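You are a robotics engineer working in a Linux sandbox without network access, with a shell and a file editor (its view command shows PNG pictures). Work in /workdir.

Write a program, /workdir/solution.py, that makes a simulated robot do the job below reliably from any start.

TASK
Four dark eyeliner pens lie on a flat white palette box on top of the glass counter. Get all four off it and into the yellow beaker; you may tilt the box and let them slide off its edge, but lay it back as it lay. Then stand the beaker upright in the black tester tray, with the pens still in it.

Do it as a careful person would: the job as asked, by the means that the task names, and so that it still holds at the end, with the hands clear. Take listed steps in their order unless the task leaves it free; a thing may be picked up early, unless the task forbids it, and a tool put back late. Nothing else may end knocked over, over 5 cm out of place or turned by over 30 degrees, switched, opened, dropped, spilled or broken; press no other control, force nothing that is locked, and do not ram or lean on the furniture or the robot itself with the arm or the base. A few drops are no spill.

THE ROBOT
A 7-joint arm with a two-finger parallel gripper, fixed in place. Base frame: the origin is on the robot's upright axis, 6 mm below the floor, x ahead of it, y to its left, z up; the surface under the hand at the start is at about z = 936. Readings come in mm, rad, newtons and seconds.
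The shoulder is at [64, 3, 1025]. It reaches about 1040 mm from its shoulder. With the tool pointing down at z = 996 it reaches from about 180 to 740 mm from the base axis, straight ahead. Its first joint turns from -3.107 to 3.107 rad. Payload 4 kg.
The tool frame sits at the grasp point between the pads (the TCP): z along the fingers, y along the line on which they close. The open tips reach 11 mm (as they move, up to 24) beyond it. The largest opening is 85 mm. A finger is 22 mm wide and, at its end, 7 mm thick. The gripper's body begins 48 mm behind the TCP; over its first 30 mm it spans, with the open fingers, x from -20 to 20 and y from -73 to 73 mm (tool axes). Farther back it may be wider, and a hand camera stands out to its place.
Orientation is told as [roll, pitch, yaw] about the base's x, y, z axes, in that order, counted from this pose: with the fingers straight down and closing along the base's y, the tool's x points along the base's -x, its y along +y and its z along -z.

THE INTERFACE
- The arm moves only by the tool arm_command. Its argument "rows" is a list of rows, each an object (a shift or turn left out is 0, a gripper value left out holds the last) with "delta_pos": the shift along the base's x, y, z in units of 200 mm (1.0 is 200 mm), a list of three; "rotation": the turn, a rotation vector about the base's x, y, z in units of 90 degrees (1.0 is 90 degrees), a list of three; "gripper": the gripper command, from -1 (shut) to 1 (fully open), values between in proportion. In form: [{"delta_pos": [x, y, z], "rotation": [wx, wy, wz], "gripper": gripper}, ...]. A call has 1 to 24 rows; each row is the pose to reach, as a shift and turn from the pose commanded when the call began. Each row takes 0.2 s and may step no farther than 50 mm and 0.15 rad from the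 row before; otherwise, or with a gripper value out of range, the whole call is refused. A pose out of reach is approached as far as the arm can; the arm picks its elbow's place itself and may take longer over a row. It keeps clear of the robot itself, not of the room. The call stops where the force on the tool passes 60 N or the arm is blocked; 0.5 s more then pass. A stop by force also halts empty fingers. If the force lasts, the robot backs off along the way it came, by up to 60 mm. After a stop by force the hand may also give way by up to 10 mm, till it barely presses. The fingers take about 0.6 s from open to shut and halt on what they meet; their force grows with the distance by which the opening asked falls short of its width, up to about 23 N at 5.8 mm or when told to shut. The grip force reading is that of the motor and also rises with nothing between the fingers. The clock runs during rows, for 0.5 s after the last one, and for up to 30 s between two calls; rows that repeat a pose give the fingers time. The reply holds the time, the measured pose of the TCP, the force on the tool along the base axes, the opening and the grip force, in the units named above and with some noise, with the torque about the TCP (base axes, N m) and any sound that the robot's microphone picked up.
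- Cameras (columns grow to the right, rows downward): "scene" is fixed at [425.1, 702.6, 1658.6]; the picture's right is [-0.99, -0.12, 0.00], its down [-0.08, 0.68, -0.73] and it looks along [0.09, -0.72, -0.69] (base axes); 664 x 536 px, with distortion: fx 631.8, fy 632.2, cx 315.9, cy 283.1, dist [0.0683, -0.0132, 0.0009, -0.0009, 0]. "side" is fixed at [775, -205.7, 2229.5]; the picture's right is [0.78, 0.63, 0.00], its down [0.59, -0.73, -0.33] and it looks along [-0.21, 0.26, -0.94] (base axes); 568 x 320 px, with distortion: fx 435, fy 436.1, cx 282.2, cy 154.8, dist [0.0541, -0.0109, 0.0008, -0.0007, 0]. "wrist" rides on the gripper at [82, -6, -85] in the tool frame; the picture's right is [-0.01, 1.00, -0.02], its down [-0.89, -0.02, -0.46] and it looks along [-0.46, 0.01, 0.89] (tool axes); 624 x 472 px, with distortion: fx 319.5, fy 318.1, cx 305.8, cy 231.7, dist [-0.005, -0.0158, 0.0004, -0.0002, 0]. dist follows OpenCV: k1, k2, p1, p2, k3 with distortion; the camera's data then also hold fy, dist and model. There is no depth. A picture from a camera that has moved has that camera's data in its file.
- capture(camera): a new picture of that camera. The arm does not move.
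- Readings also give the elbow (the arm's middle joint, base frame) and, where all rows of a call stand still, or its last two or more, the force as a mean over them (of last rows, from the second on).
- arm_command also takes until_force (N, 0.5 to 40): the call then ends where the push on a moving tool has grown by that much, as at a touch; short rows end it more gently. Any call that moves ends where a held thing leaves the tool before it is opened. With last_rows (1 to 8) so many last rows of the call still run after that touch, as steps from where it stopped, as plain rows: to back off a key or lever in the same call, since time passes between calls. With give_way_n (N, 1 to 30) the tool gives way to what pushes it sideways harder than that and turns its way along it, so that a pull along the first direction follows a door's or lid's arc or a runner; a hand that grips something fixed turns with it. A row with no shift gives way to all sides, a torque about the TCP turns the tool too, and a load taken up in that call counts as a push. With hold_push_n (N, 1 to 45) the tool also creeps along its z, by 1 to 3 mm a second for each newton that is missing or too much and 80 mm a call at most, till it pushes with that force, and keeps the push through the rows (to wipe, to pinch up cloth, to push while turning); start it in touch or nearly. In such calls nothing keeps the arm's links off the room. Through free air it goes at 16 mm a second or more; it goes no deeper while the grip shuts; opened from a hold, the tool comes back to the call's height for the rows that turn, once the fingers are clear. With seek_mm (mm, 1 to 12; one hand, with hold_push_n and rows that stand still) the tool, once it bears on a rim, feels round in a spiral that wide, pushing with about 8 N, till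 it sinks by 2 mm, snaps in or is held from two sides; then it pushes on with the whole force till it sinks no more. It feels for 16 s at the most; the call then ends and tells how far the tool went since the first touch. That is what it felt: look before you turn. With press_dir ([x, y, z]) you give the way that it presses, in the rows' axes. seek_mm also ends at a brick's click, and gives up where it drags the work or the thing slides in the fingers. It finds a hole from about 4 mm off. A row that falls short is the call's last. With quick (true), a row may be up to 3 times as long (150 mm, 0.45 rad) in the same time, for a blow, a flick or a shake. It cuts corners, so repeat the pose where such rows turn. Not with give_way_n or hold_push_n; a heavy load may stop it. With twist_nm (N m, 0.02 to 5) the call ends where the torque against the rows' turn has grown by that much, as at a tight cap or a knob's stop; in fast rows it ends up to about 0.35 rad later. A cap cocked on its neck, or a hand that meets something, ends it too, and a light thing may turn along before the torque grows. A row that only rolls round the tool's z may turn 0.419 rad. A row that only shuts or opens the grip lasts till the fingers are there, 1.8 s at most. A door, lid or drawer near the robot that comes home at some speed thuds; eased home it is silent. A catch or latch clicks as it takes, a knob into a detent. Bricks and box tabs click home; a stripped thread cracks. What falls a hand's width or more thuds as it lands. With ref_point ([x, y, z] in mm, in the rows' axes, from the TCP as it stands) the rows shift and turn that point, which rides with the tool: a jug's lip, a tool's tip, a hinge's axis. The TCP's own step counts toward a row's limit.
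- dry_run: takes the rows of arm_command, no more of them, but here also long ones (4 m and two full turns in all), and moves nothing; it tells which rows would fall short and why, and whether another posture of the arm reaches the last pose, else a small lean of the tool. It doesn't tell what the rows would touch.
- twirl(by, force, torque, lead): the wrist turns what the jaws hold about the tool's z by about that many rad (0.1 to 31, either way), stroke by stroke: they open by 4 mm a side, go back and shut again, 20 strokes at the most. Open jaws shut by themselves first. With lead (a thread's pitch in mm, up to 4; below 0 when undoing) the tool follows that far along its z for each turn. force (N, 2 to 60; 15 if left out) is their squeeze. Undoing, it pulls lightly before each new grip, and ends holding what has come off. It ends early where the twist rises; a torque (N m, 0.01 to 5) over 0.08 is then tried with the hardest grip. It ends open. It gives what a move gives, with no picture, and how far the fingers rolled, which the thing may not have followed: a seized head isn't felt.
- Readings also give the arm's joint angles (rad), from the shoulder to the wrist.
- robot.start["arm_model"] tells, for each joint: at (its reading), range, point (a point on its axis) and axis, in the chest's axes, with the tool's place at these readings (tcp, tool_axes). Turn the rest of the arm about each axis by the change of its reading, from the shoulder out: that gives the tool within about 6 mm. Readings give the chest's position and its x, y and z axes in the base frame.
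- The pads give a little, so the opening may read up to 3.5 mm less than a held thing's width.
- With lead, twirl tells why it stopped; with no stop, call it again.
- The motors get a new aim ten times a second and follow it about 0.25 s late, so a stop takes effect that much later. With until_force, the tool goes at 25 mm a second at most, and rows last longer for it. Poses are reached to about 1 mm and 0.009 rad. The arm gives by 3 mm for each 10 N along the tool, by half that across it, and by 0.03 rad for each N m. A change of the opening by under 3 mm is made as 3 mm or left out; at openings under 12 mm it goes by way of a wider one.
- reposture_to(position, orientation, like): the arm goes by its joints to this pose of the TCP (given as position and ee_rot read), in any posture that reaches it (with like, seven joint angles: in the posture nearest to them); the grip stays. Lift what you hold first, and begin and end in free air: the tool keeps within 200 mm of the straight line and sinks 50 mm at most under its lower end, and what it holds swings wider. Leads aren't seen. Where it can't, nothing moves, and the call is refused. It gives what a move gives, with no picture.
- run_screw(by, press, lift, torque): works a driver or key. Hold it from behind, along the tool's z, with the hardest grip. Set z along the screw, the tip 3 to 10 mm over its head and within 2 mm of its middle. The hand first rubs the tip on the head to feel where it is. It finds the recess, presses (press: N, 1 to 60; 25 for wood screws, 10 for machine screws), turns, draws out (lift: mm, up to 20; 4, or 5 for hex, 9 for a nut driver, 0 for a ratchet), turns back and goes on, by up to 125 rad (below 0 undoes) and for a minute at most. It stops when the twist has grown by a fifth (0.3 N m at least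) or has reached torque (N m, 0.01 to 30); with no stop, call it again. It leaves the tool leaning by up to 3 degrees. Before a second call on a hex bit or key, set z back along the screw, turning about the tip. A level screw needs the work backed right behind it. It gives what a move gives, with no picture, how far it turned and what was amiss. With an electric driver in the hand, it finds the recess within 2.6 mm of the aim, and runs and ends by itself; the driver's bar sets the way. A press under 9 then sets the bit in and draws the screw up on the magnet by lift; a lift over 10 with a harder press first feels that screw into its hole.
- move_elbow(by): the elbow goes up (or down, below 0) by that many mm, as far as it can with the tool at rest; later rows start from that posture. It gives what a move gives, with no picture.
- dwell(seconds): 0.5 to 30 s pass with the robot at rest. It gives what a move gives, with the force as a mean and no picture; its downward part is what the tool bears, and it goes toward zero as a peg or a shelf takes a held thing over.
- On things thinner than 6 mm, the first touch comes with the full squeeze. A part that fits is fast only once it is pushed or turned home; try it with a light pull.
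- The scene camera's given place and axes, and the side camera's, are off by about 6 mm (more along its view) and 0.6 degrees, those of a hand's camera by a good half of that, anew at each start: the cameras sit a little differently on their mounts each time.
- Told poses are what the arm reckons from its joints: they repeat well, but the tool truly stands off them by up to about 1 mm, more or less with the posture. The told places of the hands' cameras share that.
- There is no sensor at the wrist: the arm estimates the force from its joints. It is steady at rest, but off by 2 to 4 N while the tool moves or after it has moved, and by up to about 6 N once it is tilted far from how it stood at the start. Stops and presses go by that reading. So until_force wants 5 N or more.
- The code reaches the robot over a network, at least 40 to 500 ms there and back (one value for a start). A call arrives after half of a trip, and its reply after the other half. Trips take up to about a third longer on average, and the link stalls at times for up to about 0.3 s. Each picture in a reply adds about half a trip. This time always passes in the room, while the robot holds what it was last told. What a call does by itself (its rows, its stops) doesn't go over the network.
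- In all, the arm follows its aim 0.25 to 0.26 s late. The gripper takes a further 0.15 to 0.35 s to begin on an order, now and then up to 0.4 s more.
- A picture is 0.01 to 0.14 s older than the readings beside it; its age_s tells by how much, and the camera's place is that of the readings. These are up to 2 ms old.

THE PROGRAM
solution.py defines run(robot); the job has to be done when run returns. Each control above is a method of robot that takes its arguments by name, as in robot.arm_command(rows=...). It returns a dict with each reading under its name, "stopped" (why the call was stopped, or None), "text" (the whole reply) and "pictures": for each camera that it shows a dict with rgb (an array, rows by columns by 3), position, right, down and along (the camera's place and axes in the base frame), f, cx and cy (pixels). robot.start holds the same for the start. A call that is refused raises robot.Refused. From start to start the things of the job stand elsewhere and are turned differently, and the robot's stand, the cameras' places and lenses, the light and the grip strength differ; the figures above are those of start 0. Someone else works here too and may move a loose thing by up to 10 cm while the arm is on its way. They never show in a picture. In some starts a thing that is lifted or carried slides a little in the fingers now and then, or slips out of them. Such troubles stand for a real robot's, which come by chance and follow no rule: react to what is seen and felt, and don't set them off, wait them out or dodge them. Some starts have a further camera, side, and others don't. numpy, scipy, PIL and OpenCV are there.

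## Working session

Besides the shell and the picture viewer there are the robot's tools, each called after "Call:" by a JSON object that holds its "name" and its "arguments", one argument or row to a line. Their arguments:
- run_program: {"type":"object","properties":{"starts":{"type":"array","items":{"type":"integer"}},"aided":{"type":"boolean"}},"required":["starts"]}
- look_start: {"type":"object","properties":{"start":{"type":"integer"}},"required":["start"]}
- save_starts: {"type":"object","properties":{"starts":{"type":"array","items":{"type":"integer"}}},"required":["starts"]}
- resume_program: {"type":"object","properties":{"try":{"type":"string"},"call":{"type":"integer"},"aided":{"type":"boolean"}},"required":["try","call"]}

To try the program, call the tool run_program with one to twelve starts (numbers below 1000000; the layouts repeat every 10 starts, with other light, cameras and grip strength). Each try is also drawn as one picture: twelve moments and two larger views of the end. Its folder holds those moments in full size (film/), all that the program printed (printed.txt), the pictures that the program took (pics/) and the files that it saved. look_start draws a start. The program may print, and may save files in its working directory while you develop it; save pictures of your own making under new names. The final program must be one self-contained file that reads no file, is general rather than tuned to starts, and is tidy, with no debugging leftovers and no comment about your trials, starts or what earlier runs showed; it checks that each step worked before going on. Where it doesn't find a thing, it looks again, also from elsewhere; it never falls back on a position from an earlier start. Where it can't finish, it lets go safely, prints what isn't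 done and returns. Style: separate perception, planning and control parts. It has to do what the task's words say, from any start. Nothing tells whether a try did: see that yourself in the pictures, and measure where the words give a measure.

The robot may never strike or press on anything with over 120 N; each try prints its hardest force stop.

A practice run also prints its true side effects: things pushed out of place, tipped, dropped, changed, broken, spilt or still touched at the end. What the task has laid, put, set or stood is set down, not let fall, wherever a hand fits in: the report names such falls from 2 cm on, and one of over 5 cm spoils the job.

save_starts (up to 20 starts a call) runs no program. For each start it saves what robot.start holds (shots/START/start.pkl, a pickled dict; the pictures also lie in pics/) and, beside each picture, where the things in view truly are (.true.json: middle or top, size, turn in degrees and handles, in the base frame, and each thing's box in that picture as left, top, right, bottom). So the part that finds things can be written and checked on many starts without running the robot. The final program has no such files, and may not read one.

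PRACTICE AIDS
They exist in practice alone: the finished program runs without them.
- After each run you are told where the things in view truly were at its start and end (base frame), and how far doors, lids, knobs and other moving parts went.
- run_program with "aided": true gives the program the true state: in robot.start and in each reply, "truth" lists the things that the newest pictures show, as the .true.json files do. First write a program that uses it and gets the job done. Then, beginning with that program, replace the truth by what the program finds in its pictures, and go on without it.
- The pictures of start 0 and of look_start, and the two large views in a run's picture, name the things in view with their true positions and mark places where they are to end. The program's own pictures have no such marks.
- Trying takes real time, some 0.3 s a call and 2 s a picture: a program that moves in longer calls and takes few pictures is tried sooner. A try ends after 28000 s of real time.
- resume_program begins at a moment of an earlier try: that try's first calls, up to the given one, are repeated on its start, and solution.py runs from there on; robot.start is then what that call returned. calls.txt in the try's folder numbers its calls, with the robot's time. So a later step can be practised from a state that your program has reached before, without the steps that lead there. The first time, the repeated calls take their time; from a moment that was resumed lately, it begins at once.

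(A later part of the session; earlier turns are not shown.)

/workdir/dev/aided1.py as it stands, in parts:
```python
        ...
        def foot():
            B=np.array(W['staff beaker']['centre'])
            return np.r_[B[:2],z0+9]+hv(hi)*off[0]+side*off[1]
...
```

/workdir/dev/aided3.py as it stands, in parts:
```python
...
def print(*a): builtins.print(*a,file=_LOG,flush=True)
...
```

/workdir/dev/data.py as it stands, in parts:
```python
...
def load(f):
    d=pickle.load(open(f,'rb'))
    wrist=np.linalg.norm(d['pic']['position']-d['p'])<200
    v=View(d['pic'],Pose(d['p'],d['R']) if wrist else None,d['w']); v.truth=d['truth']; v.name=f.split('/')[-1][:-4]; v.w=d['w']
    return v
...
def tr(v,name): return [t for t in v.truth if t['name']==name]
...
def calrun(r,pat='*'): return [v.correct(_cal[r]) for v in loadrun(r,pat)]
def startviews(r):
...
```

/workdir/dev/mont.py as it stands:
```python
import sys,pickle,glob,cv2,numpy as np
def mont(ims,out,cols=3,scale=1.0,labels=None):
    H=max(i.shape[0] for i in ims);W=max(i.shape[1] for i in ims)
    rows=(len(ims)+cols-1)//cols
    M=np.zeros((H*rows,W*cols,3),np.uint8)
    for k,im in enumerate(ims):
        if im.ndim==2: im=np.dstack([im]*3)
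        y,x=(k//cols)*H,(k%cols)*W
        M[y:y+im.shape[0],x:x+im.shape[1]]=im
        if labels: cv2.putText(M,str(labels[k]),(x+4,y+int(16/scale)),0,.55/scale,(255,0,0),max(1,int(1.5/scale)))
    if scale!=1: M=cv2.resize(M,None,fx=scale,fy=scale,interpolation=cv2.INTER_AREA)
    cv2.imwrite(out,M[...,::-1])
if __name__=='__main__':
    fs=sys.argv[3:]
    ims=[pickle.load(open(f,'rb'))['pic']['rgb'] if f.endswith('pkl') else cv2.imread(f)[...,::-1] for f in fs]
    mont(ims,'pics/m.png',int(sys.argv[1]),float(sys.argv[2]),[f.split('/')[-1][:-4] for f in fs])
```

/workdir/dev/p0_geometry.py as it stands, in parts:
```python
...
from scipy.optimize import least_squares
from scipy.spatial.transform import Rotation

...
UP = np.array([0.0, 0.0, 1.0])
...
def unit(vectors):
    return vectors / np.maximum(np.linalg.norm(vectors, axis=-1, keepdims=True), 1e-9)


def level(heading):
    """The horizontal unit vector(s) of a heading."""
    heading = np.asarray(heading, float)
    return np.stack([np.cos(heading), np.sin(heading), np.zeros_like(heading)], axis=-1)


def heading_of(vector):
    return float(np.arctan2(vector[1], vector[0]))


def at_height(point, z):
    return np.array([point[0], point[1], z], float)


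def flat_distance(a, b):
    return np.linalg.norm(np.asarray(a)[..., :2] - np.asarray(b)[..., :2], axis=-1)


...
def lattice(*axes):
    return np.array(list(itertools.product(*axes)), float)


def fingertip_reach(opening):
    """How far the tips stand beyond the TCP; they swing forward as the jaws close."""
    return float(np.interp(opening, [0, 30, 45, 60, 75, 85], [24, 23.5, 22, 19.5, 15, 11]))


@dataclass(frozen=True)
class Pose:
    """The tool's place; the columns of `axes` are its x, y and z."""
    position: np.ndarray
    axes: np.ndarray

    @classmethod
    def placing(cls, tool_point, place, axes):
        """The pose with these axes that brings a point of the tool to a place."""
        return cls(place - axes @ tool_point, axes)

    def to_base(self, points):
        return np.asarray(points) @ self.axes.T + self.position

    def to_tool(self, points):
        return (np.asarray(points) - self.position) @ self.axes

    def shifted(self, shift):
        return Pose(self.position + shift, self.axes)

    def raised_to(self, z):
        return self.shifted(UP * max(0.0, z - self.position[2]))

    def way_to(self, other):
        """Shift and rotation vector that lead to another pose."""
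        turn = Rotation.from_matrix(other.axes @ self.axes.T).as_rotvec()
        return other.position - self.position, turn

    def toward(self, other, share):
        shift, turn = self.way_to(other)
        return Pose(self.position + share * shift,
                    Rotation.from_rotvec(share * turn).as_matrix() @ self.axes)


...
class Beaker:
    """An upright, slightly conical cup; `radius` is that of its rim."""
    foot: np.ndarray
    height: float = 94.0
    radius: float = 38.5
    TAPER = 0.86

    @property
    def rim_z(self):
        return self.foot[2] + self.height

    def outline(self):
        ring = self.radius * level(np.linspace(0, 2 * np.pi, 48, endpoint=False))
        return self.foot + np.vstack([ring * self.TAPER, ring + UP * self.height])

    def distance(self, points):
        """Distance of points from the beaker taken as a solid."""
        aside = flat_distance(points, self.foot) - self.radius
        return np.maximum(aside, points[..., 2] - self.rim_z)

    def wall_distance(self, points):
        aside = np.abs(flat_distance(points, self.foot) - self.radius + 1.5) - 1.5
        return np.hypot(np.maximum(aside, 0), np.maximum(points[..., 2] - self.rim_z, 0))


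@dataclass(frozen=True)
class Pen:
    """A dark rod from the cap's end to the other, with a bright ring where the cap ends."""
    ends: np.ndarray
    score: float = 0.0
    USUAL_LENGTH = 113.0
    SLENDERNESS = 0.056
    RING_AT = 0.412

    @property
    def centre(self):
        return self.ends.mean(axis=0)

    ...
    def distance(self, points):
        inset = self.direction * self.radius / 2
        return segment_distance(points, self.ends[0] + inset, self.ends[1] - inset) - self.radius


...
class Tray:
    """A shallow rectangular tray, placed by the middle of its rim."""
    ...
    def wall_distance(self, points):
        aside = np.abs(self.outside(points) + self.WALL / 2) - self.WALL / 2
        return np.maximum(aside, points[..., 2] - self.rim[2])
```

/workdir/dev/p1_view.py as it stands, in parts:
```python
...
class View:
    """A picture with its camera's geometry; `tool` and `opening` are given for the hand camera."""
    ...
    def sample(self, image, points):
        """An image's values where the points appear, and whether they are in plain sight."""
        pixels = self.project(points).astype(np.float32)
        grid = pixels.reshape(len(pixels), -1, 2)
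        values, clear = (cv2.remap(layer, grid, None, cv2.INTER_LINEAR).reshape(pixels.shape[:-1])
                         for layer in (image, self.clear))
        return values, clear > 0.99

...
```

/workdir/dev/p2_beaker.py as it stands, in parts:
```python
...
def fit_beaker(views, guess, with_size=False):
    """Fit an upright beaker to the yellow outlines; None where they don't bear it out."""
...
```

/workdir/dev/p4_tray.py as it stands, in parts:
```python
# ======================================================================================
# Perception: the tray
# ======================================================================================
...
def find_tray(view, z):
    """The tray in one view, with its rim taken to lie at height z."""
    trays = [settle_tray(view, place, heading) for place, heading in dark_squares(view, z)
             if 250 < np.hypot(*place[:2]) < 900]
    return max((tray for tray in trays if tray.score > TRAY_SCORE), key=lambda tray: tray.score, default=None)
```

```bash
cd /workdir; sed -n 33,42p dev/aided3.py | cut -c1-220
python3 - <<'EOF'
p='/workdir/dev/p0_geometry.py'; s=open(p).read()
a=s.index('    def toward(self'); b=s.index('@dataclass(frozen=True)\nclass Beaker')
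s=s[:a]+'''    @property
    def swing(self):
        """The rotation vector by which the fingers lean from straight down."""
        fingers = self.axes[:, 2]
        return unit(np.cross(-UP, fingers)) * np.arccos(np.clip(-fingers[2], -1, 1))

    @property
    def winding(self):
        """How far the wrist is wound from where the camera stands out away from the robot."""
        upright_x = Rotation.from_rotvec(-self.swing).as_matrix() @ self.axes[:, 0]
        return wrapped(heading_of(upright_x) - heading_of(self.position))

    def toward(self, other, share):
        """A pose on the straight way to another; the wrist never winds through its dead angle."""
        position, swing, winding = (
            (1 - share) * mine + share * theirs for mine, theirs in
            ((self.position, other.position), (self.swing, other.swing), (self.winding, other.winding)))
        return Pose(position, Rotation.from_rotvec(swing).as_matrix()
                    @ tool_axes(heading_of(position) + winding, 0))


def tool_axes(heading, pitch):
    """Fingers down with the camera toward `heading`, then pitched that way."""
    ahead = level(heading)
    z = np.sin(pitch) * ahead - np.cos(pitch) * UP
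    x = np.cos(pitch) * ahead + np.sin(pitch) * UP
    return np.column_stack([x, np.cross(z, x), z])


'''+s[b:]
s=s.replace('''def at_height(''','''def wrapped(angle):
    return (angle + np.pi) % (2 * np.pi) - np.pi


def at_height(''')
s=s.replace('''        """Distance of points from the beaker taken as a solid."""
        aside = flat_distance(points, self.foot) - self.radius
        return np.maximum(aside, points[..., 2] - self.rim_z)
''','''        """Distance of points from the beaker and the pens that may stand in it."""
        aside = flat_distance(points, self.foot) - self.radius
        return np.maximum(aside, points[..., 2] - self.foot[2] - Pen.USUAL_LENGTH - 8)
''')
s=s.replace('''    def outline(self):
        ring = self.radius * level(np.linspace(0, 2 * np.pi, 48, endpoint=False))
        return self.foot + np.vstack([ring * self.TAPER, ring + UP * self.height])
''','''    def outline(self):
        ring = self.radius * level(np.linspace(0, 2 * np.pi, 48, endpoint=False))
        return self.foot + np.vstack([ring * self.TAPER, ring + UP * self.height])
''')
s=s.rstrip('\n')+'''


@dataclass
class Scene:
    """What is known of the things on the counter; `pens` are those outside the beaker."""
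    surface_z: float
    beaker: Beaker
    tray: Tray = None
    pens: tuple = ()
    clutter: cKDTree = None

    def clearance(self, points):
        """The least distance of points from the beaker, the tray's walls and other tall things."""
        return min(self.beaker.distance(points).min(), self.clutter_clearance(points),
                   self.tray.wall_distance(points).min() if self.tray else np.inf)

    def clutter_clearance(self, points):
        return self.clutter.query(points)[0].min() - 10


'''
s=s.replace("from scipy.spatial.transform","from scipy.spatial import cKDTree\nfrom scipy.spatial.transform")
open(p,'w').write(s)

p='/workdir/dev/p2_beaker.py'; s=open(p).read()
s=s.rstrip('\n')+'''


def covered_spots(view, beaker):
    """The spots of the beaker's mouth, 2 mm apart, where a view from above shows a pen."""
    rgb = cv2.GaussianBlur(view.rgb.astype(np.float32), (0, 0), 1.5)
    ticks = np.arange(-44, 45, 2)
    spots = at_height(beaker.foot, beaker.rim_z) + lattice(ticks, ticks, [0])
    spots = spots[flat_distance(spots, beaker.foot) < beaker.radius - 3]
    blueness, _ = view.sample(rgb[..., 2] / (rgb[..., 1] + 3), spots)
    return spots[blueness > np.percentile(blueness, 25) + 0.25]


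'''
open(p,'w').write(s)
p='/workdir/dev/p4_tray.py'; s=open(p).read()
s=s.replace("# Perception: the tray","# Perception: the tray and other things")
s=s.rstrip('\n')+'''


def tray_has_moved(view, earlier):
    """Whether a fixed camera now shows the tray elsewhere than it did before."""
    now = find_tray(view, earlier.rim[2])
    return now is not None and 15 < flat_distance(now.rim, earlier.rim) < 140


def find_clutter(views, beaker):
    """Points within tall, vividly coloured things: those that look so from every side."""
    points = beaker.foot + lattice(np.arange(-520, 200, 10), np.arange(-450, 450, 10), np.arange(30, 170, 10))
    points = points[flat_distance(points, beaker.foot) > 100].reshape(-1, 14, 3)
    seen_by, vivid_in = 0, 0
    for view in views:
        rgb = view.rgb.astype(np.float32)
        vivid = (rgb.min(axis=2) + 10 < 0.62 * rgb.max(axis=2)).astype(np.uint8)
        values, seen = view.sample(cv2.morphologyEx(vivid, cv2.MORPH_OPEN, np.ones((5, 5))), points)
        seen_by, vivid_in = seen_by + seen, vivid_in + seen * values
    return cKDTree(points[(seen_by >= 3) & (vivid_in == seen_by)])


'''
open(p,'w').write(s)
EOF
cat > dev/t_top.py <<'EOF'
exec(open('/workdir/dev/data.py').read())
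for r in sorted(glob.glob('runs/004*')):
    o=[]
    for v in calrun(r,'top'):
        t=tr(v,'staff beaker')[0]; z=t['foot_top_z']
        b=fit_beaker([v],Beaker(at_height(t['centre'],z[0]),z[1]-z[0],t['size'][0]/2))
        o.append(len(covered_spots(v,b))*4 if b else None)
    print(r[-7:],o)
ims=[]
for r in sorted(glob.glob('runs/005*')):
    V=calrun(r,'ref*'); t=tr(V[0],'staff beaker')[0]; z=t['foot_top_z']; b=Beaker(at_height(t['centre'],z[0]))
    S=startviews(r)
    C=find_clutter(V+S[-1:],b).data
    g=[t for v in V for t in tr(v,'price gun')][0]
    im=np.zeros((300,300,3),np.uint8)
    for p in C: cv2.circle(im,(int((700-p[1])/3),int((1000-p[0])/3)),1,(255,int((p[2]-z[0])*1.5),0),-1)
    for p,c in ((g['centre'],(0,255,0)),(b.foot,(255,255,0)),(tr(V[0],'eyeliner')[0]['centre'],(255,255,255))): cv2.circle(im,(int((700-p[1])/3),int((1000-p[0])/3)),5,c,1)
    ims.append(im); print(len(C),g['size'],g['yaw'])
mont(ims,'pics/m.png',5,1.0)
EOF
python3 dev/t_top.py
```

```text
    if 'black tester tray' not in W:
        t=[x for x in robot.start['truth'] if x['name']=='tester tray'][0]; W['black tester tray']=dict(centre=t['top'])
    def traylook():
        A.move(np.r_[(T()-hv(azi(T()))*70)[:2],z0+170],frame(azi(T()),D(27)),width=85); A.cap('wrist','tray')
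    def toplook():
        R=frame(azi(B()),D(38))
        p=np.r_[B()[:2],z0+290]-R@[82,-5,-85]
        A.move(p,R,width=85,tag='top')
        if abs(A.q[2])>0.3: A.repost(p,R,[azi(B()),.5,0,1.3,0,.7,0])
        A.cap('wrist','top')
_start0 [0, 384, 552, 808, 988, 968, 1008]
start11 [0, 0, 444, 672, 1036, 948, 1040]
start12 [0, 376, 568, 852, 1068, 1024, 1120]
start19 [0, 352, 536, 792, 952, 972, 1000]
_start3 [0, 344, 544, 792, 964, 956, 1056]
_start4 [0, 352, 556, 544, 712, 712, 700]
_start5 [0, 328, 508, 792, 856, 856, 928]
_start6 [0, 372, 620, 908, 1164, 1088, 1144]
_start7 [0, 368, 548, 812, 800, 836, 892]
_start8 [0, 400, 584, 868, 1004, 1036, 1088]
252 [195.0, 44.0, 116.0] -54.0
53 [195.0, 44.0, 116.0] -57.0
305 [195.0, 44.0, 116.0] -54.0
0 [195.0, 44.0, 116.0] -82.0
59 [195.0, 44.0, 116.0] -84.0
```

View /workdir/pics/m.png

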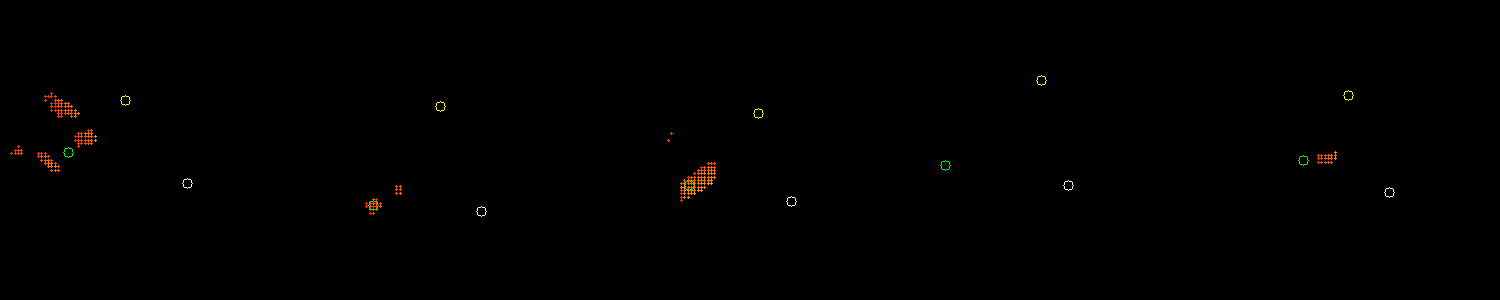

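```bash
cd /workdir; grep -n "ref" dev/aided3.py | cut -c1-250; sed -n 43,50p dev/aided3.py | cut -c1-220
python3 - <<'EOF'
p='/workdir/dev/p4_tray.py'; s=open(p).read()
s=s.replace("(seen_by >= 3) & (vivid_in == seen_by)","(vivid_in >= 3) & (vivid_in >= 0.75 * seen_by)")
open(p,'w').write(s)
EOF
cat > dev/p5_planning.py <<'EOF'
# ======================================================================================
# Planning
# ======================================================================================

class Setback(Exception):
    """A step did not work; it may be tried again after a fresh look."""


class Kinematics:
    """The arm's joint model, for choosing postures and testing reach."""
    ELBOW_SWIVEL = 2

    def __init__(self, start):
        model = start["arm_model"]
        chest = Pose(np.array(start["chest position"]), np.array(start["chest axes"]).T)
        self.readings = np.array(model["at"])
        self.limits = np.array(model["range"]) + [0.12, -0.12]
        self.points = chest.to_base(model["point"])
        self.axes = unit(np.array(model["axis"]) @ chest.axes.T)
        self.tool = Pose(chest.to_base(model["tcp"]), chest.axes @ np.array(model["tool_axes"]).T)

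    def _forward(self, joints):
        """The tool's pose and the joints' points and axes."""
        turns = Rotation.from_rotvec(self.axes * (joints - self.readings)[:, None]).as_matrix()
        link, points, axes = Pose(np.zeros(3), np.eye(3)), [], []
        for point, axis, turn in zip(self.points, self.axes, turns):
            points.append(link.to_base(point))
            axes.append(link.axes @ axis)
            link = Pose.placing(point, points[-1], link.axes @ turn)
        tool = Pose(link.to_base(self.tool.position), link.axes @ self.tool.axes)
        return tool, np.array(points), np.array(axes)

    def posture_for(self, pose):
        """Joint angles that reach a pose with the elbow straight up, or None."""
        joints = np.array([heading_of(pose.position), 0.4, 0, 1.4, 0, 1.2, pose.winding])
        for _ in range(80):
            tool, points, axes = self._forward(joints)
            shift, turn = tool.way_to(pose)
            miss = np.r_[shift / 300, turn]
            if np.linalg.norm(miss) < 2e-3:
                within = np.all((joints > self.limits[:, 0]) & (joints < self.limits[:, 1]))
                return joints if within else None
            jacobian = np.hstack([np.cross(axes, tool.position - points) / 300, axes]).T
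            jacobian[:, self.ELBOW_SWIVEL] = 0
            step = jacobian.T @ np.linalg.solve(jacobian @ jacobian.T + 1e-3 * np.eye(6), miss)
            joints = joints + step * 0.3 / max(0.3, np.abs(step).max())
        return None

    def reaches(self, *poses):
        return all(self.posture_for(pose) is not None for pose in poses)


def finger_points(opening):
    """Points on the fingers' ends, in tool axes."""
    faces = opening / 2 + np.array([0, 0.5, 1]) * FINGER_THICKNESS
    return lattice(np.linspace(-1, 1, 5) * FINGER_HALF_WIDTH, np.r_[faces, -faces],
                   fingertip_reach(opening) - np.linspace(0, PAD_LENGTH, 11))


def hand_points(opening):
    """Points on the fingers, their links, the gripper's body, the wrist and the camera."""
    three = np.array([-1, 0, 1])
    return np.vstack([finger_points(opening),
                      lattice(16 * three, [-opening / 2 - 22, opening / 2 + 22], [-22, -36]),
                      lattice(20 * three, np.linspace(-68, 68, 7), [-50, -80]),
                      lattice(38 * three, 38 * three, [-90, -120, -150, -190]),
                      lattice(82 + 24 * three, 28 * three, [-78, -110])])


@dataclass(frozen=True)
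class PenGrasp:
    """How to take a pen: `grip` is the point of its axis between the pads, in tool axes."""
    pose: Pose
    opening: float
    grip: np.ndarray
    end: int
    inset: float
    heading: float

    @property
    def hover(self):
        return self.pose.shifted(45 * UP)

    def held(self, pen):
        """The pen as it should lie in the shut hand, in tool axes."""
        outward = pen.direction * (-1 if self.end else 1)
        along = unit(outward @ self.pose.axes * [1, 0, 1])
        ends = self.grip + np.outer([-self.inset, pen.length - self.inset], along)
        return Pen(ends[::-1] if self.end else ends)


@dataclass(frozen=True)
class Insertion:
    """The poses with a held pen's tip over the beaker's mouth and at its bottom."""
    above: Pose
    release: Pose


class Planner:
    """Chooses the poses for looking, grasping and placing."""
    PEN_LEAN = 8 * DEG
    RELEASE_OPENING = 24.0

    def __init__(self, start, hand_view):
        self.kinematics = Kinematics(start)
        self.eye = hand_view.tool.to_tool(hand_view.position)
        sight = hand_view.axes[2] @ hand_view.tool.axes
        self.squint = np.arctan2(-sight[0], sight[2])

    def lookout(self, spot, height, turn=0.0, slant=0.0, low_by=0.0):
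        """A pose from which the camera sees a spot, `low_by` under the picture's middle."""
        heading = heading_of(spot) + turn
        for angle in slant + np.arange(0, 41, 5) * DEG:
            eye = spot + height * (UP - np.tan(angle) * level(heading))
            pose = Pose.placing(self.eye, eye, tool_axes(heading, self.squint + angle + low_by))
            if self.kinematics.reaches(pose):
                return pose
        raise Setback("a place to be looked at is out of reach")

    @staticmethod
    def _pen_grasp(pen, end, inset, pitch, skew, opening):
        outward = pen.direction * (-1 if end else 1)
        heading = heading_of(outward) + skew
        axes = tool_axes(heading, pitch)
        lowest_corner = np.array([-FINGER_HALF_WIDTH, 0, fingertip_reach(0)])
        grip = lowest_corner + (5.5 * UP + 4 * level(heading)) @ axes
        pose = Pose.placing(grip, pen.ends[end] + inset * outward, axes)
        return PenGrasp(pose, opening, grip, end, inset, heading)

    def pen_grasp(self, scene, pen):
        """The best grasp of a lying pen near one of its ends, with its cost."""
        others = [other for other in scene.pens if other.distance(pen.centre) > 2]
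        options = []
        for end, inset, pitch, (skew, opening) in itertools.product(
                (0, 1), (14, 28, 45), (30, 15, 45), ((0, 30), (0, 24), (0, 19), (22, 36), (-22, 36))):
            grasp = self._pen_grasp(pen, end, inset, pitch * DEG, skew * DEG, opening)
            fingers = grasp.pose.to_base(finger_points(opening))
            gap = min((other.distance(fingers).min() for other in others), default=np.inf)
            room = scene.clearance(grasp.pose.to_base(hand_points(opening)))
            cost = (0.3 * (inset - 14) + 0.2 * abs(pitch - 30) + 0.3 * abs(skew) + 0.3 * abs(opening - 30)
                    + 0.02 * abs(grasp.pose.winding / DEG + 60)
                    + 4 * max(0, 2.5 - gap) + max(0, 7 - room))
            if abs(grasp.pose.winding) < 160 * DEG:
                options.append((cost, grasp))
        for cost, grasp in sorted(options, key=lambda option: option[0]):
            if self.kinematics.reaches(grasp.pose, grasp.hover):
                return cost, grasp
        return np.inf, None

    def insertion_approach(self, scene, grip, tip, winding):
        """The pose with the held pen all but upright before the beaker, and the heading toward it."""
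        beaker = scene.beaker
        along = tip - grip
        pitch = np.arctan2(along[2], along[0]) + self.PEN_LEAN - np.pi / 2
        options = []
        for turn in np.array([30, 50, 75, -30, -50, -75]) * DEG:
            heading = heading_of(beaker.foot) + turn
            axes = tool_axes(heading + np.pi, pitch)
            release = Pose.placing(tip, beaker.foot + 8 * UP, axes)
            before = release.shifted((beaker.height + 15) * UP - 85 * level(heading))
            room = scene.clutter_clearance(release.to_base(hand_points(self.RELEASE_OPENING)))
            cost = 3 * abs(turn) + 4 * (turn * winding > 0) + 3 * (turn < 0) + max(0, 25 - room)
            options.append((cost, before, release, heading))
        for _, before, release, heading in sorted(options, key=lambda option: option[0]):
            if self.kinematics.reaches(before, release, release.shifted((beaker.height + 25) * UP)):
                return before, heading
        raise Setback("the beaker is out of reach with the pen upright")

    def insertions(self, beaker, covered, axes, heading, tip):
        """Ways to lower the held pen beside those already in the beaker, the roomiest first."""
        ahead, aside = level([heading, heading + np.pi / 2])
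        mouth = at_height(beaker.foot, beaker.rim_z)
        feet = mouth - 0.7 * (covered - mouth)

        def room(spot):
            lane = spot + np.outer([-15, 0, 10], ahead)
            heads_gap = flat_distance(lane[:, None], covered).min(initial=10)
            return heads_gap + 0.3 * flat_distance(spot, feet).min(initial=7)

        offsets = np.array([(-12, 15), (-12, -15), (-19, 0), (-3, 19), (-3, -19), (-6, 0), (8, 0)])
        spots = mouth + offsets * beaker.radius / 38 @ [ahead, aside]
        order = np.argsort([0.15 * rank - room(spot) for rank, spot in enumerate(spots)])
        fingers = np.vstack([hand_points(12), hand_points(self.RELEASE_OPENING)])
        for spot in spots[order]:
            release = Pose.placing(tip, at_height(spot, beaker.foot[2] + 9), axes)
            above = release.shifted((beaker.height + 22) * UP)
            lifts = np.arange(60.0)
            gaps = beaker.wall_distance(release.to_base(fingers) + lifts[:, None, None] * UP).min(axis=1)
            yield Insertion(above, release.shifted(lifts[gaps < 4].max(initial=0) * UP))

    def beaker_transfer(self, scene, attempt):
        """The poses that hold the beaker where it stands and in the middle of the tray."""
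        beaker = scene.beaker
        options = []
        for turn, pitch in itertools.product(np.array([0, 20, -20, 40, -40]) * DEG, (55 * DEG, 62 * DEG)):
            grasp, place = (
                Pose(at_height(spot, z - 35) - 3 * level(heading_of(spot) + turn),
                     tool_axes(heading_of(spot) + turn, pitch))
                for spot, z in ((beaker.foot, beaker.rim_z), (scene.tray.rim, beaker.rim_z + Tray.FLOOR)))
            room = scene.clutter_clearance(grasp.to_base(hand_points(FULL_OPENING)))
            options.append((5 * abs(turn) + 20 * pitch + max(0, 15 - room), grasp, place))
        for _, grasp, place in sorted(options, key=lambda option: option[0]):
            if self.kinematics.reaches(grasp, place):
                return grasp, place
        raise Setback("the beaker or the tray is out of reach")


EOF
sed -i 's/def beaker_transfer(self, scene, attempt)/def beaker_transfer(self, scene)/' dev/p5_planning.py
cat > dev/t_plan.py <<'EOF'
exec(open('/workdir/dev/data.py').read())
np.set_printoptions(precision=2)
s=pickle.load(open('shots/0/start.pkl','rb'))
tool=Pose(np.array(s['position']),Rotation.from_euler('xyz',s['ee_rot']).as_matrix()@np.diag([-1.,1,-1]))
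P=Planner(s,View(s['pictures']['wrist'],tool)); K=P.kinematics
print(P.eye,P.squint/DEG)
for name,ax,z in (('down',tool_axes(0,0),996),('p30',tool_axes(0,30*DEG),1000),('tang30',tool_axes(-1.57,30*DEG),1000),('tang30hi',tool_axes(-1.57,30*DEG),1100),('top',tool_axes(0,38*DEG),1110),('ins',tool_axes(210*DEG,-52*DEG),1170),('ins-',tool_axes(150*DEG,-52*DEG),1170),('ins75',tool_axes(255*DEG,-52*DEG),1170),('b',tool_axes(0,55*DEG),1000),('b62',tool_axes(0,62*DEG),1000)):
    ok=[r for r in range(200,1150,10) if K.reaches(Pose(np.array([r,0,z],float),ax))]
    print(name,ok[0],ok[-1],len(ok)==(ok[-1]-ok[0])//10+1,*[K.posture_for(Pose(np.array([r,0,z],float),ax)) for r in (600,ok[-1])])
for r in (520,720):
  for turn,sl,h in ((0,0,400),(45,25,350),(-45,25,350)):
    p=P.lookout(np.array([r,0,936.]),h,turn*DEG,sl*DEG); print(p.position,K.posture_for(p))
EOF
python3 dev/t_plan.py
```

```text
48:    surveys('ref')

    rng=np.random.default_rng(int(abs(robot.start['position'][1])*10))
    def surveys(tag):
        for k,(dr,ds,dz) in enumerate([(-210,0,290),(-170,-110,190),(-170,70,190)]):
            A.move(np.r_[(B()+hv(az)*dr+hv(az+np.pi/2)*ds)[:2],z0+dz],frame(az,D(27)),width=85); A.cap('wrist',tag+str(k))
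    surveys('ref')
    g=D(30)
    pens=sorted(W['pens'],key=lambda x:-np.hypot(*x['centre'][:2]))
[ 81.39  -5.46 -84.9 ] 27.33022834188047
down 200 730 True [-0.    0.59  0.    1.2   0.    1.35  0.  ] [-0.    1.04  0.    0.31  0.    1.79  0.  ]
p30 360 900 True [-0.    0.28  0.    1.83 -0.    0.51  0.01] [-0.    1.1   0.    0.3  -0.    1.22  0.  ]
tang30 200 730 True [ 0.28  0.66  0.    1.19  0.5   1.46 -1.95] [ 0.23  1.12  0.    0.26  0.53  1.85 -1.67]
tang30hi 200 670 True [ 0.28  0.63  0.    0.93  0.51  1.72 -1.81] [ 0.25  0.88  0.    0.46  0.54  1.9  -1.66]
top 200 900 False [-0.    0.11  0.    1.74 -0.    0.62  0.01] [-0.    0.98  0.    0.29 -0.    1.21  0.  ]
ins 270 910 True [-0.36  0.11  0.    1.72 -0.92  0.87 -1.8 ] [-0.19  1.01  0.    0.19 -0.58  1.23 -2.43]
ins- 270 910 True [0.35 0.11 0.   1.72 0.92 0.87 1.8 ] [0.19 1.01 0.   0.19 0.58 1.23 2.44]
ins75 280 730 True [-0.46  0.54  0.    1.1  -0.89  1.68 -1.39] [-0.37  1.02  0.    0.18 -0.97  1.88 -1.81]
b 550 1030 True [-0.    0.25  0.    2.27  0.01 -0.34 -0.01] [-0.    1.29  0.    0.18 -0.    0.72  0.  ]
b62 590 1050 True [-0.    0.3   0.    2.37  0.01 -0.62 -0.  ] [-0.    1.27  0.    0.31 -0.    0.48  0.  ]
[ 486.67   -5.46 1223.21] [-0.02 -0.06  0.    1.46 -0.01  1.26  0.03]
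[ 420.81 -106.92 1169.69] [-0.98  0.08  0.    1.76 -0.89  1.56  1.91]
[ 413.08   99.19 1169.69] [ 0.98  0.06  0.    1.79  0.89  1.55 -1.91]
[ 686.67   -5.46 1223.21] [-0.01  0.46  0.    0.81 -0.01  1.4   0.01]
[ 620.81 -106.92 1169.69] [-0.63  0.41  0.    1.32 -0.93  1.35  1.61]
[ 613.08   99.19 1169.69] [ 0.62  0.39  0.    1.36  0.93  1.33 -1.61]
```

```bash
cd /workdir; cat >> dev/t_plan.py <<'EOF'
print()
for q in ([0,0,0,0,0,0,0],[0,1.1,0,.3,0,1.22,0],[0.23,1.12,0,0.3,0.53,1.85,-1.67],[0,1.29,0,.3,0,.72,0]):
    t,p,a=K._forward(np.array(q,float))
    if not any(q): print(p,t.position)
    print([round(np.linalg.norm(t.position-L*t.axes[:,2]-[64,3,1025])) for L in (250,280,310,340)])
EOF
python3 dev/t_plan.py | tail -12
```

```text
[[  60.      0.07  896.3 ]
 [  59.97   -5.27 1024.7 ]
 [  60.    -11.68 1235.11]
 [  59.98   -5.34 1445.45]
 [  59.97    1.11 1653.9 ]
 [  60.01    1.23 1759.85]
 [  60.09    1.4  1927.25]] [  60.11    1.41 2069.35]
[794, 764, 734, 704]
[736, 729, 723, 718]
[700, 711, 723, 736]
[762, 742, 723, 704]
```

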